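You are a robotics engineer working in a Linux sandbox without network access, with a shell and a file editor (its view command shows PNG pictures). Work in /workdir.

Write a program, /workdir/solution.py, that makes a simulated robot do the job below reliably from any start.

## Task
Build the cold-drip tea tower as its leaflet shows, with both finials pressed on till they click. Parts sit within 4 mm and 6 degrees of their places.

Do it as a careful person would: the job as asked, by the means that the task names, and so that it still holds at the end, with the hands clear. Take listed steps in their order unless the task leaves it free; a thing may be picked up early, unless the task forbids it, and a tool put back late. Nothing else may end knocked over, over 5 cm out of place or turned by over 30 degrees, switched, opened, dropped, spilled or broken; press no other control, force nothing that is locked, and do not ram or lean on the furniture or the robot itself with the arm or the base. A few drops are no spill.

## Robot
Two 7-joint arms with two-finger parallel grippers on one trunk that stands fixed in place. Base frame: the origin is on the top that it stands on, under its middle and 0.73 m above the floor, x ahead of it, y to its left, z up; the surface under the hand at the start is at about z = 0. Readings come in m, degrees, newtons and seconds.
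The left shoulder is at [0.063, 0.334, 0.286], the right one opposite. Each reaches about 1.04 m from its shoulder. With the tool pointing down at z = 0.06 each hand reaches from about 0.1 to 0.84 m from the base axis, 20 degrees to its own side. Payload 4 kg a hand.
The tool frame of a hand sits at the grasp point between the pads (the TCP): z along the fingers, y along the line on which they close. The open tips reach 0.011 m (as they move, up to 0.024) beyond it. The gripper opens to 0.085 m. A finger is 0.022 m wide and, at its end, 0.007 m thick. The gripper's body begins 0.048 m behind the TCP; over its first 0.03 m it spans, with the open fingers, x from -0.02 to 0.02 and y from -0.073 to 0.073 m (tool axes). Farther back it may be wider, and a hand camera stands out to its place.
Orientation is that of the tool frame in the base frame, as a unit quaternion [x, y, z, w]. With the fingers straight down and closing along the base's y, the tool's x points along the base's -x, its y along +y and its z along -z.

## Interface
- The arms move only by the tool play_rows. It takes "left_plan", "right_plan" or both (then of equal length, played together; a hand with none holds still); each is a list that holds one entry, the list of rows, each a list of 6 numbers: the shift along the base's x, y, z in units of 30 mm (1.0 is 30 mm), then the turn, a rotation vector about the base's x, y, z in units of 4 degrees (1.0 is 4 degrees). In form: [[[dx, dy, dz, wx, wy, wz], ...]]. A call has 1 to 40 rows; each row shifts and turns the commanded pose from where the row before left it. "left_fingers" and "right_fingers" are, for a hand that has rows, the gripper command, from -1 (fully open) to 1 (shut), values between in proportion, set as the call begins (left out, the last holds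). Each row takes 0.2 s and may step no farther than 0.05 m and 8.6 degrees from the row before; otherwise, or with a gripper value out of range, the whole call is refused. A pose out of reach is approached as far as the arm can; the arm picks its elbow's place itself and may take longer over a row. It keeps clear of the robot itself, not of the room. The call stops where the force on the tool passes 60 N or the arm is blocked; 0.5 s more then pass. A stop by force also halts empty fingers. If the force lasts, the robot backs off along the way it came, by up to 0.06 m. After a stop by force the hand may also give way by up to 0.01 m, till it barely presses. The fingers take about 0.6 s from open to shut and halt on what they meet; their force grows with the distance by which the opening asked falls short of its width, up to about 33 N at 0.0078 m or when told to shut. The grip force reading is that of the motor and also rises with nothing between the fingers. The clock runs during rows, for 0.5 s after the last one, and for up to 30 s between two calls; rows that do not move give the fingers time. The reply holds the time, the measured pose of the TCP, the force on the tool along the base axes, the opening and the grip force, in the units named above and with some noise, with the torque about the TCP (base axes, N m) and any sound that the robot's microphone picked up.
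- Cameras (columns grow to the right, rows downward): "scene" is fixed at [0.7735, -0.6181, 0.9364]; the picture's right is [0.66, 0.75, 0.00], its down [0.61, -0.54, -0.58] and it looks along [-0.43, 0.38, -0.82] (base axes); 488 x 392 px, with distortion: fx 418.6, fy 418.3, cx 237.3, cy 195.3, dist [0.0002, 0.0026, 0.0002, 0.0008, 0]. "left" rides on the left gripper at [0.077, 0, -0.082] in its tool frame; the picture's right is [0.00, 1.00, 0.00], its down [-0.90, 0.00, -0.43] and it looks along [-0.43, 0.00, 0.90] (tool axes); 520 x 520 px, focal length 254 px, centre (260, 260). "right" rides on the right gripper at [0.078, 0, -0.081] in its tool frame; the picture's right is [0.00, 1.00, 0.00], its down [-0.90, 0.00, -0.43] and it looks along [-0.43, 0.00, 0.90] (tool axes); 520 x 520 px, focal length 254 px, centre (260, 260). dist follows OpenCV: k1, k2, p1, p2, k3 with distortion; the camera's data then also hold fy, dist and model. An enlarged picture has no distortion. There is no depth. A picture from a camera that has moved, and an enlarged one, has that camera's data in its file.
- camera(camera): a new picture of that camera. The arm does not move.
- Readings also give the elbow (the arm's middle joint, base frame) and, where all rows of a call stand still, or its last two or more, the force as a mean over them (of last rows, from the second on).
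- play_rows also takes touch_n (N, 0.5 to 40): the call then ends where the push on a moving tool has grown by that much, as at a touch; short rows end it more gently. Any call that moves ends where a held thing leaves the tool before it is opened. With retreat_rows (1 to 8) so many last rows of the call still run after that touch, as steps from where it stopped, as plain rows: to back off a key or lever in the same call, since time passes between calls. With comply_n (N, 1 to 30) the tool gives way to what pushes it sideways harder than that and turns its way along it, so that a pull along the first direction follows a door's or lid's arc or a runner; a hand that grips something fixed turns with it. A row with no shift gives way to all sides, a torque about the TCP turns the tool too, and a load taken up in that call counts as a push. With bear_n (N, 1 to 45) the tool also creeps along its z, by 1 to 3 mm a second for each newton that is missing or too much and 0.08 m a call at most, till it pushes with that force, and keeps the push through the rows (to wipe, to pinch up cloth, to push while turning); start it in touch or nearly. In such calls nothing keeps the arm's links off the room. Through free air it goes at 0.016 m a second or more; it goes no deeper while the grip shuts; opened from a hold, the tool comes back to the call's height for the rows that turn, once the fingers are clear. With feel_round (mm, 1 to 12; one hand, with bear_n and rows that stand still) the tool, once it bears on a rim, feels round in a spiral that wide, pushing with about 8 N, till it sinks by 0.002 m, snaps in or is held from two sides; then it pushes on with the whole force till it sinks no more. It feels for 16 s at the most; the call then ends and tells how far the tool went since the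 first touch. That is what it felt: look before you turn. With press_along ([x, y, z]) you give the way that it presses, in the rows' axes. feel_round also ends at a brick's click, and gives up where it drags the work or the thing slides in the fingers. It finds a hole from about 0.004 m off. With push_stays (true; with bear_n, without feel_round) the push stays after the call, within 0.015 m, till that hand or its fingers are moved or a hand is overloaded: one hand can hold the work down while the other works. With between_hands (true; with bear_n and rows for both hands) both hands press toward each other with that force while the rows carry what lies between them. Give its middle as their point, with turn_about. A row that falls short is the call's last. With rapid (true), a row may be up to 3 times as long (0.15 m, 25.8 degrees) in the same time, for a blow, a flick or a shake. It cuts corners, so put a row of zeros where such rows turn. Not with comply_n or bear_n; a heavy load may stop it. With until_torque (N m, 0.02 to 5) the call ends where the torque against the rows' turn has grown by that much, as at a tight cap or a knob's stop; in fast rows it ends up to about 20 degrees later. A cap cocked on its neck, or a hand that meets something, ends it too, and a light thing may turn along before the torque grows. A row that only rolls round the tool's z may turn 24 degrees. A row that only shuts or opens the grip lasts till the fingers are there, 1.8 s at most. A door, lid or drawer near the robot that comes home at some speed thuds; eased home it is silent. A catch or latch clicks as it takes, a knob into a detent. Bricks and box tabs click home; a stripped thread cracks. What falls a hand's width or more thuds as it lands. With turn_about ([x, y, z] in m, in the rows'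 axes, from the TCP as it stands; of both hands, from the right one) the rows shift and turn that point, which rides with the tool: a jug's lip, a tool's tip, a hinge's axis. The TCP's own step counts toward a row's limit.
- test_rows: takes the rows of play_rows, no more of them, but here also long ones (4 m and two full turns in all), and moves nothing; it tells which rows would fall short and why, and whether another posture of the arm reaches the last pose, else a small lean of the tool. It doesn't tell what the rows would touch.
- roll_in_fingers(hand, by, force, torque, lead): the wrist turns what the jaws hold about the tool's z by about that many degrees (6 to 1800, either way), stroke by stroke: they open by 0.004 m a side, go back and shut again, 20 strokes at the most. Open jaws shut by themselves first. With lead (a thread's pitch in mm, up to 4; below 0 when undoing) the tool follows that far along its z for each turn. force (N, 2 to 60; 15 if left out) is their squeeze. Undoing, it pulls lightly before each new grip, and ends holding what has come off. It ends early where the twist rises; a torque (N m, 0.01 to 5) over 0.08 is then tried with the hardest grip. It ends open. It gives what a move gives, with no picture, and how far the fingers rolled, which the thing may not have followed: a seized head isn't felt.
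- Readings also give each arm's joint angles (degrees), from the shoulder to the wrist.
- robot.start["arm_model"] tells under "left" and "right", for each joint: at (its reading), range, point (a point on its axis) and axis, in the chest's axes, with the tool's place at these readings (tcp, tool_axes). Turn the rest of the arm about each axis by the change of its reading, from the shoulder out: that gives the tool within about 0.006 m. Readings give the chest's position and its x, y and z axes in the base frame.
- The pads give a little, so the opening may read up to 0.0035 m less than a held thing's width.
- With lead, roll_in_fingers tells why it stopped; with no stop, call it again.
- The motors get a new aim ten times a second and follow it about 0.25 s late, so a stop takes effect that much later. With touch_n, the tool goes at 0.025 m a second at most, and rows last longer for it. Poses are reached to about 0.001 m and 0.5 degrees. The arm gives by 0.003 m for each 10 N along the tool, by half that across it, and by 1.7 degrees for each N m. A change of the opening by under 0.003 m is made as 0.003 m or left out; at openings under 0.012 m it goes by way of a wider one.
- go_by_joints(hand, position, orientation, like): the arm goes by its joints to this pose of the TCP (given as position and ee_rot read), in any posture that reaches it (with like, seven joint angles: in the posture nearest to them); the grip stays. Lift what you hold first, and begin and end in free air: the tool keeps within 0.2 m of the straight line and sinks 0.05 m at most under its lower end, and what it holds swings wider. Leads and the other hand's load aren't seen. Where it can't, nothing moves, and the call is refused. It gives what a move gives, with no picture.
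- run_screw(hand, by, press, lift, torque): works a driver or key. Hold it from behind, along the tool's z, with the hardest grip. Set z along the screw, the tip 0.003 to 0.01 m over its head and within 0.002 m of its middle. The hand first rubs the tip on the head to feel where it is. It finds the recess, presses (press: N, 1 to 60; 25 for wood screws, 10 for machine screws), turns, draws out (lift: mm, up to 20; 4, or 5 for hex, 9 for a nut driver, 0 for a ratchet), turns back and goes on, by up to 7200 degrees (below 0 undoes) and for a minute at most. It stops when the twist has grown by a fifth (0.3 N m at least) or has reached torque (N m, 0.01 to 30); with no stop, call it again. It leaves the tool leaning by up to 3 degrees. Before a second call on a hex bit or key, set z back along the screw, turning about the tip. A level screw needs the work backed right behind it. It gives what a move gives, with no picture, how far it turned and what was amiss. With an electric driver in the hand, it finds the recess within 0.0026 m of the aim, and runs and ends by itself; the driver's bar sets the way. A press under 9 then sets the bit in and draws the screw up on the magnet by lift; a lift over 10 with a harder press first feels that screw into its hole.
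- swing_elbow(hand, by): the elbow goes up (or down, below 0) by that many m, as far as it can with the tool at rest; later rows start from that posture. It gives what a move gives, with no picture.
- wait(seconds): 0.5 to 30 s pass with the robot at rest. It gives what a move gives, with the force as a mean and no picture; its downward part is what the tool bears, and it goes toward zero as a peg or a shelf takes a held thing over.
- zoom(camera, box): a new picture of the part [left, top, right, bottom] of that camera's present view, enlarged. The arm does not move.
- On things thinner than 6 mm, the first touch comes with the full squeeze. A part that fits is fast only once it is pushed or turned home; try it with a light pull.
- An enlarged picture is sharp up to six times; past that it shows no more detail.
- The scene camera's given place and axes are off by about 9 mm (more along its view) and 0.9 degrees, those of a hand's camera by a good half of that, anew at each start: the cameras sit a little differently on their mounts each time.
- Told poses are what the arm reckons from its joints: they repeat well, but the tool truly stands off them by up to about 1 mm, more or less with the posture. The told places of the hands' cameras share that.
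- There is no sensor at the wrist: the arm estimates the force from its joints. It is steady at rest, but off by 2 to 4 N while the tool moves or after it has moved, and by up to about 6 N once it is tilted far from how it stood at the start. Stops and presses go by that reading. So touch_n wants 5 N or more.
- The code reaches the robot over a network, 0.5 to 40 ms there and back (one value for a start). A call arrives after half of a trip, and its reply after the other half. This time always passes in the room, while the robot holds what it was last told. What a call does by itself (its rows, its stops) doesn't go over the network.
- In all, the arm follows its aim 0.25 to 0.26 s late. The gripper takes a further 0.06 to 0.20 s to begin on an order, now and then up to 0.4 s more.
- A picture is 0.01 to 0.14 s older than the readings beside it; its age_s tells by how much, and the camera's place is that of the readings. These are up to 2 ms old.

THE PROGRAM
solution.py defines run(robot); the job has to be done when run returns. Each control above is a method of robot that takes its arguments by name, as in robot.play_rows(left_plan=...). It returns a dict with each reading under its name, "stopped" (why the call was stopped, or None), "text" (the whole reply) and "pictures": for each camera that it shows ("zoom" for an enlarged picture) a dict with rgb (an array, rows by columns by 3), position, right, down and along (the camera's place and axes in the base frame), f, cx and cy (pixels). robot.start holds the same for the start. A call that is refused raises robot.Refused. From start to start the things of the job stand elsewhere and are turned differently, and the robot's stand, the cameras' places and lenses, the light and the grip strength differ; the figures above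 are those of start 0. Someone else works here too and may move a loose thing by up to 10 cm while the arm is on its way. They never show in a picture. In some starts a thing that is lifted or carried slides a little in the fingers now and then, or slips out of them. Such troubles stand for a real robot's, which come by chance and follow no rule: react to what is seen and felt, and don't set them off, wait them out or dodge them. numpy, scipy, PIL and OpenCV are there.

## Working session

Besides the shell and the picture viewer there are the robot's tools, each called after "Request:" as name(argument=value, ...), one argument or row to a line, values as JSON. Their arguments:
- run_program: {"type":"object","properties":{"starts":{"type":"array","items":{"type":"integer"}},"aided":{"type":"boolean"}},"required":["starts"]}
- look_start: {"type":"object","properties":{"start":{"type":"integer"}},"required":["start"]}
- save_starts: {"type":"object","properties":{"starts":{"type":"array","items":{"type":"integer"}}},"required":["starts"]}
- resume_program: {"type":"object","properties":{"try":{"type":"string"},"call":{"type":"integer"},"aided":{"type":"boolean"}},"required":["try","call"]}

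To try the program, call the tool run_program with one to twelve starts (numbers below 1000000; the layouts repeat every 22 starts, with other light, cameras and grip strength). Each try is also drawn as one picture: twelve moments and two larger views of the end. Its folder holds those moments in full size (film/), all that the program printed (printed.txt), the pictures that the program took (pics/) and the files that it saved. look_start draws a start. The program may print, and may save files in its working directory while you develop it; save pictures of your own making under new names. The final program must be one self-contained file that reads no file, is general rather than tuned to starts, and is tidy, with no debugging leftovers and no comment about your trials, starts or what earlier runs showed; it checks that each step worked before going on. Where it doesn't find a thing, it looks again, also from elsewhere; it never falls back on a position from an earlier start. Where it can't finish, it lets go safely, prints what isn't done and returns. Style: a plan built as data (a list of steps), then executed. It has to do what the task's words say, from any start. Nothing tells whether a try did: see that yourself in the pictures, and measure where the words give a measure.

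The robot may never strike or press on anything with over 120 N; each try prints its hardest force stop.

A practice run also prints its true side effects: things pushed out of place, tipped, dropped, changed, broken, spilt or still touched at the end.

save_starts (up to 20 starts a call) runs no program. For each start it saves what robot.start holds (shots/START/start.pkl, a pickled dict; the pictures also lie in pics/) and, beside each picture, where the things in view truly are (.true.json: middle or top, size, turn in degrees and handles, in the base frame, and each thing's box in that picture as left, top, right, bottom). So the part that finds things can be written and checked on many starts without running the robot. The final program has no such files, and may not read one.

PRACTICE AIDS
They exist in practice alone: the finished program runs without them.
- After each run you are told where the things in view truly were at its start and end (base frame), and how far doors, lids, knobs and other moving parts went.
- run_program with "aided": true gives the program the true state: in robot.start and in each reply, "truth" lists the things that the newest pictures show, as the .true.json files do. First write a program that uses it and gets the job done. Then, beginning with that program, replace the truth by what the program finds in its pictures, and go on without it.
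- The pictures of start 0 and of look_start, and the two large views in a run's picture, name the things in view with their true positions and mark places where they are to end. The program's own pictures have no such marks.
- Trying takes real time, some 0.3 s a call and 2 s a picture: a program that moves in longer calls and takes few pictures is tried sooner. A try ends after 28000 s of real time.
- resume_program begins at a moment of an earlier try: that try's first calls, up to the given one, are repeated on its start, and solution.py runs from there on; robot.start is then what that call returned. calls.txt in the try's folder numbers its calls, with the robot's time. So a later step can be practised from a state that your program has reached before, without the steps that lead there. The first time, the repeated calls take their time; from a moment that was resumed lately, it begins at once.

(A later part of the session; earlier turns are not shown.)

```bash
cd /workdir/dev; cat src/50_view.py src/55_find.py
```

```text
# ---------------------------------------------------------------- pictures

class View:
    """A picture from a hand's camera, with the place of that hand."""

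    def __init__(self, picture, arm):
        self.arm, self.reading = arm, arm.frame
        self.fingers = finger_blocks(arm.frame, arm.opening)
        self.load = arm.held.blocks() if arm.held else []
        self.rgb = np.asarray(picture["rgb"], np.uint8)
        self.focal, self.centre = picture["f"], np.array([picture["cx"], picture["cy"]]) - 0.5
        self.told = np.eye(4)
        self.told[:3, :3] = Rotation.from_matrix(
            np.column_stack([picture["right"], picture["down"], picture["along"]])).as_matrix()
        self.told[:3, 3] = 1000 * np.array(picture["position"])

    @property
    def frame(self):
        return self.arm.datum @ self.told @ self.arm.mount

    @property
    def tool(self):
        return self.arm.datum @ self.told @ np.linalg.inv(self.arm.camera)

    @property
    def eye(self):
        return self.frame[:3, 3]

    def project(self, points):
        local = within(self.frame, points)
        return local[..., :2] / np.maximum(local[..., 2:], 1) * self.focal + self.centre

    def shows(self, pixels, margin=0):
        return ((pixels > margin) & (pixels < np.array(self.rgb.shape[1::-1]) - 1 - margin)).all(-1)

    def colours(self, points):
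        """The picture's colours where a table of points shows."""
        pixels = self.project(points).astype(np.float32)
        return cv2.remap(self.rgb.astype(np.float32), pixels, None, cv2.INTER_LINEAR, borderMode=cv2.BORDER_REPLICATE)


# ---------------------------------------------------------------- fitting outlines to edges

PAD_WEIGHT = 20                   # the pads' edges count much, as no error of the arm enters them


def dotted(lines, spacing):
    """Points along straight lines, and the lines' directions at them."""
    points, directions = [], []
    for a, b in lines:
        count = round(np.linalg.norm(b - a) / spacing)
        points += [a + (b - a) * (i + 0.5) / count for i in range(count)]
        directions += [unit(b - a)] * count
    return points, directions


def outline(kind, eye):
    """Points on the edges of a part as seen from the eye, and the edges' directions, in its own frame."""
    lines, spacing = [], np.clip(kind.radius / 6, 1.5, 4)
    if kind.slab:
        length, width, height = kind.slab
        corners = np.array([[length, width, 0], [-length, width, 0], [-length, -width, 0], [length, -width, 0]])
        for a, b in zip(corners, np.roll(corners, 1, 0)):
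            lines += [(a, b), (a + UP * height, b + UP * height), (a, a + UP * height)]
    tiers = [(*low, *high, 0) for low, high in itertools.pairwise(kind.profile) if high[1] > low[1]]
    for r0, z0, r1, z1, x in tiers + [(r, kind.slab[2], r, top, x) for r, top, x in kind.pegs]:
        out = eye - [x, 0, z0]
        cosine = (r0 + (r1 - r0) * out[2] / (z1 - z0)) / max(np.hypot(*out[:2]), 1e-6)
        if abs(cosine) < 0.95:
            for side in level(heading_of(out) + np.degrees(np.arccos(cosine)) * np.array([-1, 1])):
                lines.append((side * r0 + [x, 0, z0], side * r1 + [x, 0, z1]))
    points, directions = dotted(lines, spacing)
    bends = {bend: (before, after) for before, bend, after in zip(*(kind.profile[i:] for i in range(3)))}
    for ring in dict.fromkeys([*kind.rings, *bends]):
        count = max(16, round(2 * np.pi * ring[0] / spacing))
        rim, out, shown = circle(*ring, count=count), circle(1, 0, count=count), np.full(count, True)
        if ring not in kind.rings:      # a bend shows only where the surface turns from the eye
            slopes = np.diff([bends[ring][0], ring, bends[ring][1]], axis=0)
            shown = np.prod([((out * dz - UP * dr) * (eye - rim)).sum(1) for dr, dz in slopes], axis=0) < 0
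        points += list(rim[shown])
        directions += list(np.cross(UP, out[shown]))
    return np.array(points), np.array(directions)


def visible_outline(thing, eye, blocks):
    """The points and directions of a thing's outline that neither it nor the blocks hide."""
    points, directions = outline(thing.kind, within(thing.frame, eye))
    points, directions = placed(thing.frame, points), directions @ thing.frame[:3, :3].T
    hidden = points[:, 2] < -1
    for block in thing.blocks(min) if thing.kind.tint != "glass" else []:
        hidden |= block.hides(eye, points, -0.1)
    for block in blocks:
        hidden |= block.hides(eye, points, 0.6)
    return points[~hidden], directions[~hidden]


@dataclass
class Edges:
    """For points on an outline: the edges that a picture shows across it."""
    points: np.ndarray
    across: np.ndarray        # square to the outline and to the line of sight
    pixel: np.ndarray         # the size of a pixel at the point
    offsets: np.ndarray       # how far across the strongest few edges lie
    strengths: np.ndarray     # from 0 for grain to 1 for a plain edge

    @staticmethod
    def joined(parts):
        return Edges(*(np.concatenate(column) for column in zip(*(vars(part).values() for part in parts))))

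    def lever(self, pivot):
        """How far each point moves across for a shift and for a turn about the pivot."""
        return np.hstack([self.across, np.radians(np.cross(self.points - pivot, self.across))])

    def match(self, moved, tolerance):
        """How well each edge meets its point, once the points have moved across by so much."""
        width = np.hypot(tolerance, 0.6 * self.pixel)[:, None]
        return self.strengths * np.exp(-0.5 * ((self.offsets - moved[..., None]) / width) ** 2)


def find_edges(view, thing, blocks, reach):
    """Look for edges across as much of a thing's outline as shows."""
    hand = view.fingers + view.load * (thing is not view.arm.held)
    return edges_across(view, *visible_outline(thing, view.eye, blocks + hand), reach)


def pad_edges(view, reach):
    """Look for the edges of the open fingers' pads."""
    lines = [placed(view.tool, np.multiply(line, [1, side, 1])) for line in PAD_LINES for side in (-1, 1)]
    if edges := edges_across(view, *map(np.array, dotted(lines, 1.5)), reach):
        edges.strengths *= PAD_WEIGHT
    return edges


def edges_across(view, points, directions, reach, few=4):
    """The edges across an outline, up to a distance; None if too little of it is in the picture."""
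    shown = view.shows(view.project(points), 3)
    if shown.sum() < 8:
        return None
    points, directions = points[shown], directions[shown]
    across = unit(np.cross(directions, points - view.eye))
    pixel = within(view.frame, points)[:, 2] / view.focal
    step = 0.6 * np.median(pixel)
    blur = max(1.7, min(reach / 12, 0.8) / step)
    side = int(reach / step + 2 * blur + 2)
    line = points[:, None] + across[:, None] * (step * np.arange(-side, side + 1))[:, None]
    lines = [line + directions[:, None] * along * max(step, 0.25) for along in (-3, -1.5, 0, 1.5, 3)]
    colours = view.colours(np.vstack(lines)).reshape(len(lines), *line.shape).mean(0)
    slope = np.linalg.norm(gaussian_filter1d(colours, blur, axis=1, order=1, mode="nearest"), axis=2)
    left, middle, right = slope[:, :-2], slope[:, 1:-1], slope[:, 2:]
    places = np.arange(1 - side, side) + (left - right) / np.minimum(2 * (left + right - 2 * middle), -1e-9)
    grain = (0.4 + 0.008 * colours.mean(2)[:, 1:-1]) / blur * 1.5
    rival = maximum_filter1d(middle, 2 * int(3.5 * blur) + 1, axis=1) + 1e-6
    strengths = (middle > left) * (middle >= right) * middle ** 2 / (middle ** 2 + grain ** 2) * np.sqrt(middle / rival)
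    best = np.argsort(-strengths, axis=1)[:, :few]
    return Edges(points, across, pixel, np.take_along_axis(np.clip(places, -side, side), best, 1) * step,
                 np.take_along_axis(strengths, best, 1))


def best_guess(edges, lever, tolerance):
    """Of many changes within their spreads, the one that brings the most points onto edges."""
    count = lever.shape[1]
    guesses = qmc.Halton(count, seed=0).random(min(30 * 5 ** count, 2500)) * 2 - 1
    some = np.linspace(0, len(lever) - 1, min(len(lever), 300)).astype(int)
    fewer = Edges(*(column[some] for column in vars(edges).values()))
    return guesses[fewer.match(guesses @ lever[some].T, tolerance).max(2).sum(1).argmax()]


def settle(edges, lever, change, tolerances):
    """The change, in units of its own spread, that draws the points onto the edges nearest to them."""
    rows = np.arange(len(lever))
    for tolerance in tolerances:
        match = edges.match(lever @ change, tolerance)
        best = match.argmax(1)
        weights = match[rows, best] / (0.5 ** 2 + edges.pixel ** 2)
        change = np.linalg.solve((lever.T * weights) @ lever + np.eye(len(change)),
                                 (lever.T * weights) @ edges.offsets[rows, best])
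    return change


def moved(frame, pivot, change):
    """The frame after a shift and a turn about the pivot, both along the base's axes."""
    return frame_at(pivot) @ nudged(np.eye(4), change) @ frame_at(-pivot) @ frame


def fit(views, things, freedoms, blocks):
    """Move things as one till their outlines meet the edges in the views; how well they then do, from 0 to 1.

    Each row of freedoms is a shift and a turn by which the things may be off.
    """
    freedoms, kind = np.array(freedoms, float), things[0].kind
    shifts, turns = np.linalg.norm(freedoms.reshape(-1, 2, 3), axis=2).T
    size = (shifts + np.radians(turns) * max(kind.radius, kind.height / 2)).max()
    for reach in (size + 1, min(size, 3), 1.5):
        found = [find_edges(view, thing, blocks + solid_blocks(t for t in things if t is not thing), reach)
                 for thing in things for view in views]
        if not any(found):
            return 0.0
        edges, pivot = Edges.joined(filter(None, found)), things[0].middle
        lever = edges.lever(pivot) @ freedoms.T
        tolerance = max(reach / 7, 0.3)
        change = best_guess(edges, lever, tolerance) if reach > size else np.zeros(len(freedoms))
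        change = settle(edges, lever, change, np.geomspace(tolerance, max(tolerance / 2, 0.25), 6))
        for thing in things:
            thing.frame = moved(thing.frame, pivot, change @ freedoms)
    return edges.match(lever @ change, 0.4).max(1).sum() / (len(lever) + 5)


def sliding(reach, turn=0):
    """The freedoms of a thing that stays on its level."""
    return [[reach, 0, 0, 0, 0, 0], [0, reach, 0, 0, 0, 0]] + [[0, 0, 0, 0, 0, turn]] * bool(turn)


def fit_best(views, thing, tries, blocks):
    """Fit a thing from several starts (frame, freedoms, handicap) and keep the best; how well that fits."""
    results = []
    for thing.frame, freedoms, handicap in tries:
        quality = fit(views, [thing], freedoms, blocks)
        results.append((quality - handicap, quality, thing.frame))
    _, quality, thing.frame = max(results, key=lambda result: result[0])
    return quality


def fit_loose(views, thing, reach, blocks, others=()):
    """Fit a part that rests on the table or a holder, from its frame and from these other ones."""
    kind, frames = thing.kind, [thing.frame, *others]
    if reach >= 8 and thing.lying:
        frames.append(moved(thing.frame, thing.middle, np.array([0, 0, 0, 0, 0, 180])))
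    upright, lying = sliding(reach, reach * 0.7 * bool(kind.slab)), sliding(reach, min(70 * reach / kind.height, 16))
    tries = [(frame, upright if abs(frame[2, 2]) > 0.9 else lying, 0.08 * (frame[2, 2] < -0.9)) for frame in frames]
    return fit_best(views, thing, tries, blocks)


def fit_any_way(views, thing, reach, blocks):
    """Fit a small part in all its stances and headings, and again round the best place."""
    for spread in (reach, reach / 2):
        ways = [stood(thing.kind, stance, thing.middle, thing.heading + turn)
                for stance in thing.kind.stances for turn in range(0, 360, 30 if stance[0] % 180 else 360)]
        quality = fit_loose(views, thing, spread, blocks, ways)
    return quality


def fit_held(view, arm):
    """Fit the part in the fingers: it is as it was gripped, unless a slide or a swing explains the view better."""
    thing, across = arm.held, view.tool[:3, 1]
    thing.frame = view.tool @ arm.grip
    pads = placed(view.tool, UP * (finger_tip(thing.kind.width) - 8))
    still, slide = [*0.5 * across, 0, 0, 0], [0, 0, 5, 0, 0, 0]
    swing = [*np.cross(np.radians(8 * across), thing.middle - pads), *8 * across]
    tries = [(thing.frame, [still], 0)]
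    for drop in range(-8, min(slide_room(thing.kind), 34), 8):
        slid = frame_at(-UP * drop) @ thing.frame
        tries += [(slid, [still, slide], 0.03 + 0.002 * abs(drop)), (slid, [still, slide, swing], 0.2)]
    quality = fit_best([view], thing, tries, [])
    arm.grip = np.linalg.inv(view.tool) @ thing.frame
    return quality


def shown_share(view, thing, blocks):
    """The share of a thing's outline that the view shows."""
    points = visible_outline(thing, view.eye, blocks + view.fingers + view.load)[0]
    return view.shows(view.project(points), 3).sum() / max(len(visible_outline(thing, view.eye, [])[0]), 1)


def match_readings(arm, views):
    """Work out the lever and the fixed shift by which the camera's told place differs from the tool's."""
    rows = np.vstack([np.hstack([view.reading[:3, :3], np.eye(3)]) for view in views] + [0.1 * np.eye(6)[3:]])
    gaps = np.concatenate([(view.told - view.reading)[:3, 3] for view in views] + [np.zeros(3)])
    arm.camera[:3, 3], shift = np.split(np.linalg.lstsq(rows, gaps, rcond=None)[0], 2)
    arm.datum = frame_at(-shift)


def calibrate(arm, views, thing, blocks):
    """Work out how the arm's camera truly sits, from views of the open fingers and of one thing.

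    Returns how well the worse of the two then meets the edges, from 0 to 1.
    """
    spread, freedoms = np.diag([16, 16, 20, 0.5, 0.5, 0.5]), np.array(sliding(15, 3))

    def lever(view, edges, loose):
        own = -edges.lever(view.eye) @ np.kron(np.eye(2), view.frame[:3, :3]) @ spread
        return np.hstack([own, edges.lever(thing.middle) @ freedoms.T * loose])

    def gathered(reach, pad_reach):
        found = [(view, pad_edges(view, pad_reach), 0) for view in views if pad_reach]
        found += [(view, find_edges(view, thing, blocks, reach), 1) for view in views if reach]
        found = [each for each in found if each[1]]
        return Edges.joined(edges for _, edges, _ in found), np.vstack([lever(*each) for each in found])

    def guess_shift(reach):
        edges, levers = gathered(0, reach)
        shift = best_guess(edges, levers[:, :3] * reach / 22, reach / 10) * reach / 22
        arm.mount = nudged(arm.mount, np.append(shift, [0, 0, 0]) @ spread)

    def draw_in(reaches, pad_reach):
        for reach in reaches:
            change = settle(*gathered(reach, pad_reach), np.zeros(9), np.geomspace(reach / 2, reach / 6, 10))
            arm.mount = nudged(arm.mount, change[:6] @ spread)
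            thing.frame = moved(thing.frame, thing.middle, change[6:] @ freedoms)

    guess_shift(22)
    fit(views, [thing], freedoms, blocks)
    draw_in((14, 9, 6, 4), 0)
    guess_shift(5)
    draw_in((6, 4, 3, 2), 2)
    pads = gathered(0, 2)[0]
    pad_quality = pads.match(np.zeros(len(pads.points)), 0.4).max(1).mean() / PAD_WEIGHT
    return min(fit(views, [thing], sliding(1), blocks), pad_quality)

# ---------------------------------------------------------------- finding things by their colour

# Brightness, red against green and green against blue, as logarithms against the table's, and their spreads.
SHADES = [
    ("table", (0, 0, 0), (0.15, 0.03, 0.045)),
    ("table", (-0.3, 0.05, 0.05), (0.2, 0.035, 0.05)),
    ("beech", (0.2, -0.06, -0.06), (0.08, 0.02, 0.03)),
    ("glass", (-0.14, -0.13, -0.13), (0.14, 0.06, 0.055)),
    ("slate", (-0.47, -0.2, -0.32), (0.18, 0.035, 0.04)),
    ("walnut", (-0.48, 0.17, 0.02), (0.24, 0.06, 0.12)),
    ("walnut", (-0.2, 0.04, -0.18), (0.16, 0.06, 0.08)),
    ("brass", (-0.2, 0.06, 0.55), (0.45, 0.15, 0.25)),
    ("leaves", (-0.92, -0.23, -0.13), (0.2, 0.06, 0.08)),
    ("paper", (0.35, -0.19, -0.3), (0.25, 0.04, 0.05)),
    ("paper", (0.1, -0.17, -0.27), (0.3, 0.05, 0.06)),
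    ("other", (-0.8, -0.1, -0.15), (0.6, 0.25, 0.25)),
]
TINTS = sorted({tint for tint, _, _ in SHADES})
CELL = 4
GRID = np.mgrid[-240:900:CELL, -760:520:CELL, :1][..., 0].transpose(1, 2, 0).astype(float)


def tint_shares(view, blocks):
    """For each pixel the share, in percent, that each tint has in it; all zero where one of the blocks shows."""
    logs = np.log(cv2.GaussianBlur(view.rgb.astype(np.float32), None, 0.7) + 4)
    shades = np.dstack([logs.mean(2), logs[..., 0] - logs[..., 1], logs[..., 1] - logs[..., 2]])
    wooden = (np.abs(shades - [5.2, 0.3, 0.4]) < [0.85, 0.2, 0.2]).all(2)
    shares = np.zeros((*wooden.shape, len(TINTS)), np.float32)
    if wooden.any():
        shades -= np.median(shades[wooden], axis=0)
        for tint, mean, spread in SHADES:
            odds = np.exp(-0.5 * (((shades - mean) / spread) ** 2).sum(2)) / np.prod(spread) ** 0.7
            shares[..., TINTS.index(tint)] += odds + 1e-3 * (tint == "other")
        shares /= shares.sum(2, keepdims=True)
    pixels = (np.mgrid[:104, :104].T + 0.5) * len(wooden) / 104
    rays = unit(np.dstack([pixels - view.centre, np.full((104, 104), view.focal)])) @ view.frame[:3, :3].T
    far = view.eye + rays * view.eye[2] / np.maximum(-rays[..., 2:], 0.1)
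    hidden = np.any([block.hides(view.eye, far, 3) for block in view.fingers + view.load + blocks], axis=0)
    shares[cv2.resize(hidden.astype(np.uint8), wooden.shape, interpolation=cv2.INTER_NEAREST) > 0] = 0
    return np.round(100 * shares).astype(np.uint8)


def probes(kind, lying):
    """Points in a part, with weights that sum to 1, and points just beside it, with weights that sum to -1."""
    if kind.slab:
        spread = np.array(list(itertools.product(np.linspace(-1, 1, 8), np.linspace(-1, 1, 8))))
        rim = spread[np.abs(spread).max(1) == 1]
        flat = np.vstack([spread * np.subtract(kind.slab[:2], 5), rim * np.add(kind.slab[:2], 8)])
        weights = np.append(np.full(len(spread), 1 / len(spread)), np.full(len(rim), -1 / len(rim)))
        return np.column_stack([flat, np.full(len(flat), kind.slab[2])]), weights
    heights = np.linspace(2 if lying or kind.tint == "glass" else max(kind.grip_low - 8, 2), kind.height - 2, 8)
    radii = np.interp(heights, *np.transpose(kind.profile)[::-1])
    weights = radii ** 2 / (radii @ radii)
    rings = [*zip(0.6 * radii, heights, weights), *zip(radii + 8, heights, -weights * (1 - 0.3 * lying))]
    rings += [(3, -7, -0.15), (3, kind.height + 7, -0.15)] * lying
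    return np.vstack([circle(r, z, count=8) for r, z, _ in rings]), np.repeat([ring[2] / 8 for ring in rings], 8)


class Survey:
    """What several views together show of the room over the table."""

    def __init__(self, views, blocks):
        self.views, self.blocks = views, blocks
        self.shares = [tint_shares(view, blocks) for view in views]
        self.layers = {}

    def layer(self, tint, z):
        """Over GRID, how much the views speak for a tint at a height: from -0.3 to 0.7, and 0 where unseen."""
        z = 8 * round(z / 8)
        if z not in self.layers:
            total = np.zeros((*GRID.shape[:2], len(TINTS)), np.float32)
            for view, shares in zip(self.views, self.shares):
                pixels = view.project(GRID + UP * z)
                shown = view.shows(pixels)
                columns, rows = np.round(pixels[shown]).astype(int).T
                total[shown] += shares[rows, columns]
            seen = total.sum(2, keepdims=True)
            self.layers[z] = np.round(100 * (total - 0.3 * seen) / (seen + 100)).astype(np.int8)
        return self.layers[z][..., TINTS.index(tint)] * np.float32(0.01)

    def table_edge(self):
        """The frame of the table's front edge, where the wood ends to the robot's left or ahead."""
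        wood = (self.layer("table", 0) + self.layer("beech", 0)).ravel()
        seen = wood != 0
        drops = []
        for heading in range(10, 120):
            strips = np.clip(GRID.reshape(-1, 3)[seen] @ level(heading) // CELL, 0, 160).astype(int)
            summed = np.cumsum(np.bincount(strips, wood[seen] + 0.1, 161))
            drops += [(2 * summed[i] - summed[i - 10] - summed[i + 10], heading, i + 1) for i in range(60, 150)]
        _, heading, strip = max(drops)
        return frame_at(level(heading) * strip * CELL, heading - 90)

    def candidates(self, kind, stance, allowed, few):
        """The few best places (score, thing) for a part that rests so, among the allowed cells of GRID."""
        lying = stance[0] % 180 != 0
        points, weights = probes(kind, lying)
        span = 360 if lying else 180 if kind.slab else 1
        frames = [stood(kind, stance, np.zeros(3), heading)
                  for heading in np.arange(0, span, np.clip(450 / max(kind.radius, kind.height / 2), 3, 15))]
        best, which, found = np.zeros(GRID.shape[:2]), np.zeros(GRID.shape[:2], int), []
        for index, frame in enumerate(frames):
            score = sum(weight * np.roll(self.layer(kind.tint, point[2]), -np.rint(point[:2] / CELL).astype(int), (0, 1))
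                        for weight, point in zip(weights.tolist(), placed(frame, points)))
            better = allowed & (score > best)
            best[better], which[better] = score[better], index
        while len(found) < few and best.max() > 0.08:
            cell = np.unravel_index(best.argmax(), best.shape)
            thing = Thing(kind, frame_at(GRID[cell]) @ frames[which[cell]])
            found.append((best[cell], thing))
            best[np.linalg.norm(GRID - GRID[cell], axis=2) < max(30, 1.5 * min(kind.slab[:2] or [kind.radius]))] = 0
        return found

    def sharpest(self, point, few=7):
        """The few views that show a point the largest."""
        views = [view for view in self.views if view.shows(view.project(point), 10)
                 and not any(block.hides(view.eye, point) for block in view.fingers + self.blocks)]
        return sorted(views, key=lambda view: np.linalg.norm(view.eye - point))[:few]

    def find(self, kinds, allowed, known, stances):
        """As many parts of these kinds as the views plainly show in the allowed cells, apart from the known things."""
        rated, kinds, found = [], list(kinds), []
        for kind in dict.fromkeys(kinds):
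            for stance in kind.stances[stances]:
                for score, thing in self.candidates(kind, stance, allowed, kinds.count(kind) + 3):
                    quality = fit_loose(self.sharpest(thing.middle), thing, np.clip(kind.radius / 2, 8, 13), self.blocks)
                    if score > 0.15 and quality > 0.3:
                        rated.append((quality + score / 4, thing))
        for _, thing in sorted(rated, key=lambda pair: -pair[0]):
            if thing.kind in kinds and not any(overlap(thing, other) for other in known + found):
                kinds.remove(thing.kind)
                found.append(thing)
        return found


def overlap(a, b):
    """Whether two things would have to share their room; a holder may have parts in it, off the table's top."""
    racked = {a.kind, b.kind} & {WALNUT, BRASS, NEEDLE} and max(a.foot[2], b.foot[2]) > 3
    if RACK in (a.kind, b.kind) and racked or REST in (a.kind, b.kind):
        return False
    return any(block.distance(np.vstack([one.points, one.middle])).min() < -3
               for one, other in ((a, b), (b, a)) for block in other.blocks())
```

```bash
cd /workdir/dev; cat src/60_rig.py; sed -n 1,260p src/70_job.py
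```

```text
# ---------------------------------------------------------------- the robot's controls

PICTURE_SIZE = 520


class Rig:
    """The robot's controls in this program's units; it keeps the arms' readings up to date."""

    def __init__(self, robot):
        self.robot = robot
        self.arms = [Arm(name, robot.start) for name in ("left", "right")]
        self.snaps = 0            # how often a push fit was heard to go home

    def call(self, control, **arguments):
        try:
            reply = getattr(self.robot, control)(**arguments)
        except self.robot.Refused as refusal:
            raise Setback(f"{control} was refused: {refusal}") from refusal
        self.snaps += "heard: snap" in reply["text"]
        for arm in self.arms:
            if arm.name + "_position" in reply:
                arm.read(reply)
        return reply

    def picture(self, arm, around=None, margin=0):
        """A picture from a hand's camera, enlarged to hold the points around, if given, with a margin."""
        if around is None:
            return View(self.call("camera", camera=arm.name)["pictures"][arm.name], arm)
        local = within(arm.frame @ arm.camera @ arm.mount, around)
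        local = np.vstack([local + [shift, shift, 0] for shift in (-margin, margin)])
        pixels = np.clip(local[:, :2] / np.maximum(local[:, 2:], 1) * arm.focal + PICTURE_SIZE / 2, 0, PICTURE_SIZE)
        low, high = pixels.min(0), pixels.max(0)
        size = np.clip((high - low).max(), PICTURE_SIZE / 6, PICTURE_SIZE)
        corner = np.clip((low + high - size) / 2, 0, PICTURE_SIZE - size)
        window = np.floor(corner).astype(int).tolist() + (np.floor(corner) + int(size)).astype(int).tolist()
        return View(self.call("zoom", camera=arm.name, box=window)["pictures"]["zoom"], arm)

    def play(self, arm, poses, opening=None, **options):
        """Play one row for each pose, forty to a call, till a call is stopped."""
        frames = np.array([arm.aim] + [tool_frame(pose) for pose in poses])
        turns = Rotation.from_matrix(frames[1:, :3, :3] @ frames[:-1, :3, :3].transpose(0, 2, 1))
        rows = np.hstack([np.diff(frames[:, :3, 3], axis=0) / 30, turns.as_rotvec(degrees=True) / 4])
        if opening is not None:
            options[arm.name + "_fingers"] = float(1 - 2 * opening / FULL_OPENING)
        for first in range(0, len(rows), 40):
            reply = self.call("play_rows", **{arm.name + "_plan": [rows[first:first + 40].tolist()]}, **options)
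            if reply["stopped"] or "out of reach" in reply["text"]:
                arm.aim = arm.frame
                return reply
        astray = np.linalg.norm(arm.frame[:3, 3] - frames[-1, :3, 3]) > 2
        arm.aim = blended(frames[-1], arm.frame, 0 if "touch_n" in options else 1 if astray else 0.5)
        return reply

    def line(self, arm, goal, stride=30, **options):
        """Go straight to a pose near by."""
        return self.play(arm, straight(pose_of(arm.aim), goal, stride), **options)

    def fingers(self, arm, opening):
        self.call("play_rows", **{arm.name + "_plan": [[[0] * 6]],
                                  arm.name + "_fingers": float(1 - 2 * opening / FULL_OPENING)})

    def unfold(self, arm, pose):
        """Go to a pose by the joints, into the posture with the elbow up."""
        reply = self.call("go_by_joints", hand=arm.name, position=(pose[:3] / 1000).tolist(),
                          orientation=Rotation.from_matrix(tool_axes(pose)).as_quat().tolist(),
                          like=arm.joint_angles(pose).tolist())
        arm.aim = arm.frame if reply["stopped"] else tool_frame(pose)
        return reply


# ---------------------------------------------------------------- doing the job

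TOUCH = 8                     # newtons that count as a touch
ATTEMPTS = 10                 # how often a step may be begun
# Where each hand looks to take in the table: along and across its front edge.
LOOKOUTS = {"left": ((560, -130), (300, -130), (60, -200), (90, -480)),
            "right": ((130, -480), (320, -480), (330, -200), (620, -250), (560, -500))}
# From where a hand looks at one spot: turn, tilt and distance.
ROUND_VIEWS = ((-100, 0, 250), (-40, -25, 270), (0, 0, 370), (40, 25, 270), (100, 0, 250))
# Where a part is offered to its seat, one after the other: along and across the hand's heading.
OFFERS = ((0, 0), (0, 0), (2, 0), (-2, 0), (0, 1.5), (0, -1.5))


class Builder:
    """The skills that the plan's steps call for."""

    def __init__(self, robot):
        self.rig = Rig(robot)
        self.bench = Bench(self.rig.arms)
        self.pressed = []

    # -------- moving

    def check_hold(self, arm):
        """Make sure that a held part is still in the fingers, and not caught by a thinner bit farther up."""
        thing = arm.held
        if thing and arm.opening < 3:
            arm.held = None
            raise Missing(thing)
        if thing and arm.opening < arm.span - 5:
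            arm.span, arm.grip = arm.opening, nudged(arm.grip, [0, 0, -slide_room(thing.kind) + 8, 0, 0, 0])
            raise Setback(f"the {thing.kind.name} has slipped down in the fingers")

    def refuse(self, arm, goal):
        """Give up a goal, so that another one is chosen next time."""
        arm.barred.append(goal)
        raise NoPath(f"no clear path for the {arm.name} hand")

    def arrive(self, arm, goal, reply):
        """Check that a move has ended at its goal, with the part still in the fingers."""
        if reply["stopped"]:
            self.rig.call("wait", seconds=1)
        self.check_hold(arm)
        if "leant on" in reply["text"]:
            self.refuse(arm, goal)
        if np.linalg.norm(arm.pose[:3] - goal[:3]) > 5:
            raise Setback(f"the {arm.name} hand was held up: {reply['stopped'] or 'out of reach'}")

    def go(self, arm, goal, opening=None, clear_of=0):
        """Travel to a pose, in stages if need be, clear of all that is known and of a height over the table."""
        blocks = self.bench.obstacles(arm, parked=False) + [carpet(clear_of)]
        self.raise_elbow(arm, blocks, DRIFT)
        for _ in range(4):
            poses = route(arm, goal, arm.laden(max(arm.opening, opening or 0)), blocks)
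            if poses is None:
                break
            self.arrive(arm, poses[-1], self.rig.play(arm, poses, opening))
            there = np.allclose(tool_frame(poses[-1]), tool_frame(goal), atol=0.01)
            self.raise_elbow(arm, blocks, DRIFT if there else 3)
            if there:
                return
        self.refuse(arm, goal)

    def raise_elbow(self, arm, blocks, drift):
        """Put an elbow that has drifted aside by this much up again, if the hand has room to stray meanwhile."""
        goal = arm.pose
        if abs(arm.joints[2]) > drift and arm.can_unfold(arm.joints, goal, arm.laden(arm.opening), blocks):
            self.arrive(arm, goal, self.rig.unfold(arm, goal))

    def check_links(self, arm, goal):
        """Make sure that the elbow, as it now stands, stays clear of everything on the way straight down to a pose."""
        poses = straight(arm.pose, goal, 12)
        _, elbows = arm.follow(poses)
        if arm.link_gap(poses[:len(elbows)], self.bench.obstacles(arm), elbows).min() < -5:
            self.refuse(arm, goal)

    def slide(self, arm, goal, **options):
        if goal[2] < arm.pose[2] - 3:
            self.check_links(arm, goal)
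        self.arrive(arm, goal, self.rig.line(arm, goal, **options))

    def rise(self, arm, height):
        self.slide(arm, raised(pose_of(arm.aim), height), stride=10)

    def lower(self, arm, goal, force=TOUCH):
        """Go down towards a pose till the hand, or what it holds, bears on something."""
        self.check_links(arm, goal)
        reply = self.rig.line(arm, goal, stride=3, touch_n=force)
        self.arrive(arm, arm.pose, reply)

    def park(self, arm, clear_of=0):
        pose = self.bench.park_pose(arm)
        if np.linalg.norm(arm.pose[:3] - pose[:3]) > 10:
            self.go(arm, pose, clear_of=clear_of)

    def use(self, arm, clear_of=0):
        """Leave the table to one arm."""
        self.park(self.bench.other(arm), clear_of)

    def overlook(self, arm, pose, heights, opening=None):
        """Go to the first of these heights over a pose at which the hand has room."""
        poses = np.array([raised(pose, height) for height in heights])
        costs = awkwardness(arm, poses, opening or arm.opening, 0, self.bench.obstacles(arm))
        self.go(arm, poses[np.argmax(costs < 5) if costs.min() < 5 else -1], opening)

    # -------- finding

    def visit(self, arm, looks, clear_of):
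        """Go to these looks (point, turn, tilt, distance), as far as the arm can, and take a picture at each."""
        self.use(arm, clear_of)
        for look in looks:
            with contextlib.suppress(NoPath):
                self.go(arm, vantage(self.bench, arm, *look, clear_of), None if arm.held else FULL_OPENING, clear_of)
                yield self.rig.picture(arm)

    def scan_table(self, turn, clear_of):
        return [view for arm in self.rig.arms for view in self.visit(
            arm, [(placed(self.bench.edge, [*spot, 0]), turn, 0, 450) for spot in LOOKOUTS[arm.name]], clear_of)]

    def get_ready(self):
        """Raise the arms, find the table, the leaflet and the base, gauge the cameras and find the parts."""
        bench, rig = self.bench, self.rig
        for arm in rig.arms:
            if arm.pose[2] < 340:
                self.slide(arm, raised(arm.pose, 340 - arm.pose[2]))
        for arm in rig.arms:
            rig.unfold(arm, bench.park_pose(arm))
        left, right = rig.arms
        self.go(left, left.from_polar([400, -20, 420, 0, 0]))
        views = [rig.picture(left), rig.picture(right)]
        bench.edge = Survey(views, bench.fixtures()).table_edge()
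        for turn in (0, 50, -50):
            views += self.scan_table(turn, 280)
            survey = Survey(views, bench.fixtures())
            bench.edge = survey.table_edge()
            found = [survey.candidates(kind, kind.stances[0], bench.on_table(GRID), 1) for kind in (LEAFLET, BASE)]
            if all(best and best[0][0] > 0.25 for best in found):
                bench.leaflet, bench.base = (best[0][1] for best in found)
                break
        else:
            raise Setback("the base and the leaflet were not found")
        for arm in reversed(rig.arms):
            views += self.gauge_camera(arm)
        for reach in (60, 10):
            fit(views, [bench.leaflet], sliding(reach, 3), MAST)
        self.take_stock(views, slice(1))
        self.search(left)
        bench.holders += [Thing(REST, frame_at(shelf.foot * [1, 1, 0], shelf.heading))
                          for shelf in bench.loose if shelf.kind is SHELF]

    def gauge_camera(self, arm):
        """Look at the base from all round to learn how the camera sits; the wide views taken for it."""
        base = self.bench.base
        for _ in range(3):
            wide, close, arm.mount = [], [], np.eye(4)
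            for view in self.visit(arm, [(base.foot, *wish) for wish in ROUND_VIEWS], LOOSE_HEIGHT):
                wide.append(view)
                close.append(self.rig.picture(arm, base.points, 25))
            if len(wide) > 2:
                match_readings(arm, wide)
                if calibrate(arm, wide + close, base, self.bench.fixtures()) > 0.55:
                    return wide
            self.find_tower(arm)
        raise Setback(f"the {arm.name} camera could not be gauged")

    def find_tower(self, arm):
        """Find the base anew near its last place, and with it all that stands on it."""
        bench, base = self.bench, self.bench.base
        top = max(LOOSE_HEIGHT, *(thing.points[:, 2].max() for thing in bench.tower()))
        views = list(self.visit(arm, [(base.foot, turn, 0, top + 260) for turn in (-70, 0, 70)], top))
        near = np.linalg.norm(GRID - base.foot, axis=2) < 160
        for _, found in Survey(views, bench.fixtures()).candidates(BASE, BASE.stances[0], near, 2):
            turn = wrap(2 * (found.heading - base.heading)) / 2
            change = frame_at(found.foot, base.heading + turn) @ np.linalg.inv(base.frame)
            if self.fit_tower(views, change, sliding(14, 6)):
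                return

    def fit_tower(self, views, change, freedoms):
        """Fit the tower, moved by a change, to these views; whether they plainly show it, and it is left there."""
        tower = [Thing(thing.kind, change @ thing.frame) for thing in self.bench.tower()]
        if fit(views, tower, freedoms, self.bench.fixtures()) < BASE.plain:
            return False
        for thing, seen in zip(self.bench.tower(), tower):
            thing.frame = seen.frame
        return True

    def wanted(self):
        """The kinds of the parts that are still needed and have no known place."""
        kinds = [step.kind for step in PLAN if step.action == "seat"] + [RACK]
        for thing in self.bench.things() + [arm.held for arm in self.rig.arms if arm.held]:
            if thing.kind in kinds:
                kinds.remove(thing.kind)
        return kinds

    def take_stock(self, views, stances):
        """Add the wanted parts that these views show."""
        bench = self.bench
        blocks = bench.fixtures() + [block for thing in bench.tower() for block in thing.blocks()]
        survey = Survey(views, blocks)
        allowed = bench.on_table(GRID) & np.all([block.distance(GRID + UP * 10) > 4 for block in blocks], axis=0)
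        for thing in survey.find(self.wanted(), allowed, bench.things(), stances):
            (bench.holders if thing.kind is RACK else bench.loose).append(thing)

    def search(self, arm, near=None):
        """Look for the wanted parts: round the place where one was last seen, then all over the table."""
        views = []
        if near is not None:
            views += self.visit(arm, [(near * [1, 1, 0], turn, 0, 360) for turn in (-70, 0, 70)], LOOSE_HEIGHT)
            self.take_stock(views, slice(None))
        for turn in (50, -50):
            if set(self.wanted()) - {RACK}:
                views += self.scan_table(turn, LOOSE_HEIGHT)
                self.take_stock(views, slice(None))

    def screens(self, thing):
        """The blocks that may hide a thing from a camera."""
        return self.bench.fixtures() + solid_blocks(other for other in self.bench.things() if other is not thing)

    def sight(self, arm, thing, reach, earlier=()):
        """Look closely at a loose part and put its place right; the view that was taken."""
        before, view = thing.frame, self.rig.picture(arm, thing.points, reach + 4)
        fitter = fit_any_way if thing.kind is FINIAL and reach >= 8 else fit_loose
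        if fitter([*earlier, view], thing, reach, self.screens(thing)) < thing.kind.plain:
            thing.frame = before
            raise Missing(thing)
        return view

    def check_neighbours(self, arm, thing):
        """Make sure that the tall parts round one are still where the hand's way takes them to be."""
        near = [other for other in self.bench.loose if other is not thing and other.kind.height > 40
                and np.linalg.norm(other.foot - thing.foot) < 220]
        view = near and self.rig.picture(arm)
        for other in near:
            blocks = self.screens(other)
            if shown_share(view, other, blocks) > 0.6 and fit([view], [other.copy()], sliding(6), blocks) < 0.45:
                self.sight(arm, other, 9)

    # -------- picking

    def pick(self, arm, thing, grasp):
        """Take a part by this grasp and lift it clear; False if the look from above calls for a new choice."""
        rig, rise, opening = self.rig, lift_height(thing), ready_opening(thing.kind)
        hold, expected = np.linalg.inv(thing.frame) @ tool_frame(grasp), thing.points
        self.use(arm)
        self.overlook(arm, grasp, np.linspace(max(rise, 160 - grasp[2]), rise, 4), opening)
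        self.sight(arm, thing, 9)
        if np.linalg.norm(thing.points - expected, axis=1).max() > 5:
            return False
        self.check_neighbours(arm, thing)
        self.slide(arm, raised(pose_of(thing.frame @ hold), rise), stride=5, touch_n=TOUCH)
        view = self.sight(arm, thing, 4)
        self.slide(arm, raised(pose_of(thing.frame @ hold), rise))
        self.slide(arm, pose_of(thing.frame @ hold), stride=5, touch_n=TOUCH)
        self.sight(arm, thing, 1.5, [view])
        self.slide(arm, pose_of(thing.frame @ hold))
        rig.fingers(arm, 0)
        if not -4.5 < arm.opening - thing.kind.width < 7:
            rig.fingers(arm, opening)
```

```bash
cd /workdir/dev; sed -n 260,480p src/70_job.py; cat lg.py t19.py
```

```text
            rig.fingers(arm, opening)
            raise Missing(thing)
        self.bench.loose.remove(thing)
        arm.take(thing)
        self.rise(arm, rise)
        return True

    def let_go(self, arm):
        """Open the fingers and rise clear of the part."""
        thing, arm.held = arm.held, None
        self.rig.fingers(arm, ready_opening(thing.kind))
        self.rise(arm, lift_height(thing) - 10)

    def put_down(self, arm, pose):
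        """Lower the held part at a pose till it rests, and leave it there."""
        thing = arm.held
        self.go(arm, raised(pose, lift_height(Thing(thing.kind, tool_frame(pose) @ arm.grip))))
        self.lower(arm, raised(pose, -4))
        if arm.pose[2] - pose[2] > slide_room(thing.kind):
            self.refuse(arm, pose)
        thing.frame = resting(thing)
        self.bench.loose.append(thing)
        self.let_go(arm)

    def shift(self, things, seat):
        """Stand up or move one of these parts, none of which can be brought to the seat as it is."""
        ways = list(filter(None, (best_shift(self.bench, thing, seat) for thing in things)))
        if not ways:
            raise Setback(f"the {things[0].kind.name} cannot be reached")
        _, thing, arm, grasp, pose = min(ways, key=lambda way: way[0])
        if self.pick(arm, thing, grasp):
            self.put_down(arm, pose)
            self.bench.used_spots.append(thing.middle * [1, 1, 0])

    def fetch(self, step):
        """Get the part of a step into a hand that can seat it."""
        for _ in range(8):
            things, seat = [thing for thing in self.bench.loose if thing.kind is step.kind], self.bench.seat(step)
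            if not things:
                raise Setback(f"no {step.kind.name} was found")
            way = best_way(self.bench, things, seat)
            if way is None:
                self.shift(things, seat)
            elif self.pick(way[2], way[1], way[3]):
                return way[2]
        raise Setback(f"the {step.kind.name} was not picked up")

    # -------- seating

    def sight_tower(self, arm, reach, earlier=()):
        """Look at the tower and put its place right; this view and the earlier ones."""
        points = np.vstack([thing.points for thing in self.bench.tower()])
        views = [*earlier, self.rig.picture(arm, points, reach + 4)]
        freedoms, change = sliding(reach, reach / 3), frame_at(-UP * self.bench.base.foot[2])
        if earlier:
            freedoms, change = freedoms + [[0, 0, 1, 0, 0, 0]], np.eye(4)
        if not self.fit_tower(views, change, freedoms):
            raise Missing(self.bench.base)
        return views

    def line_up(self, arm, step):
        """See the seat from both sides, then hold the part just over it; the pose in which the part will sit."""
        bench, thing = self.bench, arm.held
        poses, costs = placement_costs(bench, arm, thing, arm.grip, bench.seat(step))
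        if not np.isfinite(costs.min()):
            arm.barred.append(arm.source)
            self.put_down(arm, arm.source)
            raise Setback(f"the {thing.kind.name} cannot be seated as it was held")
        choice, low, views = costs.argmin(), thing.kind.plunge + 25, []
        high = max(max(part.points[:, 2].max() for part in bench.tower()) + 25 - step.z, low + 25)
        aside = level(poses[choice, 3] + 90) * (80 if thing.kind.slab else 35)
        aside *= np.sign(aside @ (arm.pose - poses[choice])[:3])
        for shift, height in ((aside, high), (-aside, low + 15)):
            with contextlib.suppress(NoPath):
                self.overlook(arm, shifted(poses[choice], shift), np.linspace(height, low + 10, 4))
                views = self.sight_tower(arm, 3 if views else 8, views)
        self.go(arm, raised(placements(thing.kind, arm.grip, bench.seat(step))[choice], low))
        views = self.sight_tower(arm, 2 if views else 8, views)
        views.append(self.rig.picture(arm, np.vstack([thing.points, thing.points - UP * (low + 10)]), 4))
        fit_held(views[-1], arm)
        for support in bench.supports(step).values():
            fit(views, [support], sliding(1.5, 0.5 * bool(support.kind.slab)), self.screens(support))
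        return placements(thing.kind, arm.grip, bench.seat(step))[choice]

    def offer(self, arm, step, along, across):
        """Lower the held part onto its seat, so far off the seen place; whether it went all the way down."""
        goal = self.line_up(arm, step)
        goal = shifted(goal, along * level(goal[3]) + across * level(goal[3] + 90))
        lowest = self.bench.seat(step)[2, 3] + min(step.kind.plunge / 2, 6)
        self.slide(arm, raised(goal, step.kind.plunge + 10))
        for force in (TOUCH, 14):
            self.lower(arm, raised(goal, -force * 0.6), force)
            if arm.held.foot[2] > lowest:
                fit_held(self.rig.picture(arm, arm.held.points, 12), arm)
            if arm.held.foot[2] <= lowest:
                return True
        self.rise(arm, lowest + step.kind.plunge + 25 - arm.held.foot[2])
        return False

    def seat(self, step):
        """Bring a part to its seat, lower it by feel, let go and look at it."""
        if step not in self.bench.built:
            arm = next((arm for arm in self.rig.arms if arm.held), None) or self.fetch(step)
            if not any(self.offer(arm, step, *offset) for offset in OFFERS):
                self.put_down(arm, arm.source)
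                raise Setback(f"the {step.kind.name} did not go down onto its seat")
            self.bench.built[step] = Thing(step.kind, self.bench.seat(step))
            self.let_go(arm)
        self.inspect(self.busy_arm(), step)

    def inspect(self, arm, step):
        """Make sure that a part sits in its place, with looks from elsewhere if the first one leaves a doubt."""
        bench, thing = self.bench, self.bench.built[step]
        looks = self.visit(arm, [(thing.middle, turn, 0, 220) for turn in (-60, 60)], LOOSE_HEIGHT)
        for view in itertools.chain([None], looks):
            if view:
                self.sight_tower(arm, 6)
            expected, close = thing.frame, self.rig.picture(arm, thing.points, 10)
            quality = fit([close], [thing], sliding(5, bool(thing.kind.slab)), self.screens(thing))
            if quality > thing.kind.plain and np.linalg.norm(thing.foot - expected[:3, 3]) < 3:
                return
            thing.frame = expected
        del bench.built[step]
        raise Missing(thing)

    def press(self, step):
        """Press a finial home with the tips of the shut fingers, till it clicks."""
        bench, rig = self.bench, self.rig
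        seated = next(done for done in bench.built if done.kind is FINIAL and done.x == step.x)
        finial = bench.built[seated]

        def on_top(heading):
            return pose_with([0, 0, finger_tip(0)], finial.foot + UP * FINIAL.height, heading, 0)

        poses = np.array([on_top(heading) for heading in range(0, 360, 15)])
        costs = np.array([awkwardness(arm, poses, 0, 30, bench.obstacles(arm, finial))
                          + 2 * (arm is not self.busy_arm()) for arm in rig.arms])
        which, choice = np.unravel_index(costs.argmin(), costs.shape)
        arm = rig.arms[which]
        self.use(arm)
        self.go(arm, raised(poses[choice], 30), 0)
        self.sight_tower(arm, 4)
        self.inspect(arm, seated)
        pose = on_top(poses[choice, 3])
        self.go(arm, raised(pose, 30), 0)
        for force in (18, 26, 34):
            if rig.snaps == len(self.pressed):
                self.slide(arm, raised(pose, 6))
                rig.line(arm, raised(pose, -force), stride=1.2, touch_n=force)
        self.slide(arm, raised(pose, 30))
        if rig.snaps == len(self.pressed):
            raise Setback("the finial did not click")
        self.pressed.append(step)
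        rig.snaps = len(self.pressed)
        finial.frame = frame_at(UP * (step.z - seated.z)) @ finial.frame

    # -------- the whole

    def busy_arm(self):
        """The arm that is farther from where it waits."""
        return max(self.rig.arms, key=lambda arm: np.linalg.norm(arm.pose[:3] - self.bench.park_pose(arm)[:3]))

    def recover(self, setback):
        """Get the hands into free air and the knowledge of the table right again."""
        bench, arm, near = self.bench, self.busy_arm(), None
        if arm.pose[2] < LOOSE_HEIGHT + 30:
            self.rig.line(arm, raised(arm.pose, 60), stride=5, touch_n=15)
        if arm.held and arm.span < arm.held.kind.width - 5:
            self.put_down(arm, arm.source)
        if isinstance(setback, NoPath):
            self.park(arm)
        elif isinstance(setback, Missing) and setback.thing is bench.base:
            self.find_tower(arm)
        elif isinstance(setback, Missing):
            near = setback.thing.middle
            bench.loose = [thing for thing in bench.loose if thing is not setback.thing]
        if not arm.held:
            self.search(arm, near)

    def carry_out(self, plan):
        """Do the steps in their order, going back to one whose part has come off; those that are not done."""
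        done, begun, setback = set(), dict.fromkeys(plan, 0), None
        while to_do := [step for step in plan if step not in done or step.action == "seat"
                        and step not in self.bench.built]:
            step = to_do[0]
            begun[step] += 1
            if begun[step] > ATTEMPTS:
                break
            try:
                if setback:
                    self.recover(setback)
                getattr(self, step.action)(step)
                done.add(step)
                setback = None
                for arm in self.rig.arms:
                    arm.barred.clear()
            except Setback as trouble:
                print(f"{step}: {trouble}")
                setback = trouble
        return to_do

    def stand_back(self):
        """Put back whatever is still held and take both hands away."""
        for arm in sorted(self.rig.arms, key=lambda arm: arm is not self.busy_arm()):
            for _ in range(2):
                with contextlib.suppress(Setback):
                    if arm.held:
                        self.put_down(arm, arm.source)
                    self.park(arm)


def run(robot):
    builder, to_do = Builder(robot), PLAN
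    try:
        builder.get_ready()
        to_do = builder.carry_out(PLAN)
    except Setback as setback:
        print(f"Could not begin: {setback}")
    builder.stand_back()
    print("Not done: " + "; ".join(map(str, to_do)) if to_do else "The tower is built.")
from ov import *
KINDS={k.name:k for k in [BASE,FLASK,WALNUT,SHELF,BREW,BASKET,BRASS,FINIAL,WATER,LID,NEEDLE,RACK,REST,LEAFLET]}
def read(run):
    return pickle.load(open(glob.glob(f'/workdir/runs/{run}/log.pkl')[0],'rb'))
class Log:
    def __init__(s,run):
        s.run=run; s.st,s.log=read(run); s.arms={h:Arm(h,s.st) for h in ('left','right')}
    def state(s,i):
        """arms as after entry i"""
        for n,kw,r in s.log[i::-1]:
            if isinstance(r,dict) and 'left_position' in r:
                for a in s.arms.values(): a.held=None; a.read(r)
                return r
    def bench(s,i):
        s.state(i); b=Bench(list(s.arms.values()))
        for n,kw,r in s.log[i::-1]:
            if n=='mark':
                b.edge=kw['edge']; b.leaflet=None if kw['leaflet'] is None else Thing(LEAFLET,kw['leaflet'])
                th=[Thing(KINDS[k],f) for k,f in kw['things']]; b.base=th[0] if th else None; b.loose=th[1:]
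                for h,m in kw['mounts'].items(): s.arms[h].mount=m
                break
        return b
    def view(s,n):
        name,kw,r=s.log[n]; s.state(n); a=s.arms[kw['camera']]; info=s.log[n+1][1]; a.mount=info['mount']
        v=View(decode(r['pictures']['zoom' if name=='zoom' else kw['camera']]),a); v.n=n; v.truth=r.get('truth',[]); v.zoom=name=='zoom'
        v.held=info['held'] and Thing(KINDS[info['held'][0]],info['held'][1]); v.load=v.held.blocks() if v.held else []
        return v
    def show(s,a=0,b=None):
        for i,(n,kw,r) in list(enumerate(s.log))[a:b]:
            if n=='view': continue
            if n=='mark': print(i,'##',kw['name'],kw['arg'])
            elif n=='setback': print(i,'!!',kw)
            elif n=='fit':
                d=np.linalg.inv(kw['before'][0])@kw['after'][0]
                print(i,'   fit',kw['who'],kw['kinds'][0],len(kw['kinds']),'q %.2f'%kw['q'],(kw['after'][0]-kw['before'][0])[:3,3].round(1),vec(d)[3:].round(1))
            elif isinstance(r,str): print(i,n,'REFUSED',r[:200])
            elif n in('camera','zoom'): print(i,n,kw['camera'],kw.get('box',''))
            else:
                h=kw.get('hand') or ('left' if 'left_plan' in kw else 'right'); s.state(i); A=s.arms[h]
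                opt={k:v for k,v in kw.items() if not k.endswith('plan') and k not in('position','orientation','like','hand')}
                ex=[l for l in r['text'].split('\n') if any(w in l for w in('reach','heard','felt','sank','went','meet'))]
                print(i,n[:4],h[0],len(kw.get(h+'_plan',[[]])[0]),{k[-7:]:np.round(v,2).tolist() for k,v in opt.items()} or '','t%.0f'%r['time'],A.pose.round(1),'o%.1f'%A.opening,'f',A.force.round(0),'q3 %.0f'%A.joints[2],(r['stopped'] or '')[:50],[e[:260] for e in ex] or '')
def full_bench(L,i):
    b=L.bench(i); kw=next(kw for n,kw,r in L.log[i::-1] if n=='mark'); nbuilt=kw['nbuilt']
    th=b.loose; steps=[s for s in PLAN if s.action=='seat']
    b.built=dict(zip(steps,th[:nbuilt])); rest=th[nbuilt:]; b.holders=[t for t in rest if t.kind in(RACK,REST)]; b.loose=[t for t in rest if t.kind not in(RACK,REST)]
    return b
def marks(L,name,arg=''): return [i for i,(n,kw,r) in enumerate(L.log) if n=='mark' and kw['name']==name and arg in kw['arg']]
if __name__=='__main__':
    L=Log(sys.argv[1]); L.show(*[int(x) for x in sys.argv[2:]])
from lg import *
L=Log(sys.argv[1]); ims=[]
for n in map(int,sys.argv[2:]):
    v=L.view(n); im=np.clip(v.rgb[:,:,::-1]*1.2,0,255).astype('u1').copy()
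    fits=[]
    for m,kw,r in L.log[n+2:]:
        if m!='fit': break
        fits.append(kw)
    tt=[t for t in v.truth if 'finial' in t['name']]
    print(n,[(t['centre'],t['yaw'],t['tilt']) for t in tt])
    if fits:
        b=max(fits,key=lambda k:k['q']); th=Thing(KINDS[b['kinds'][0]],b['after'][0]); draw_thing(v,im,th); print('   fit',th.middle.round(1),round(heading_of(th.axis)),round(angle_between(th.axis,UP)))
    cv2.putText(im,str(n),(5,20),0,0.7,(255,255,255),2); ims.append(cv2.resize(im,(400,400),interpolation=cv2.INTER_AREA))
sheet(ims,4)
```

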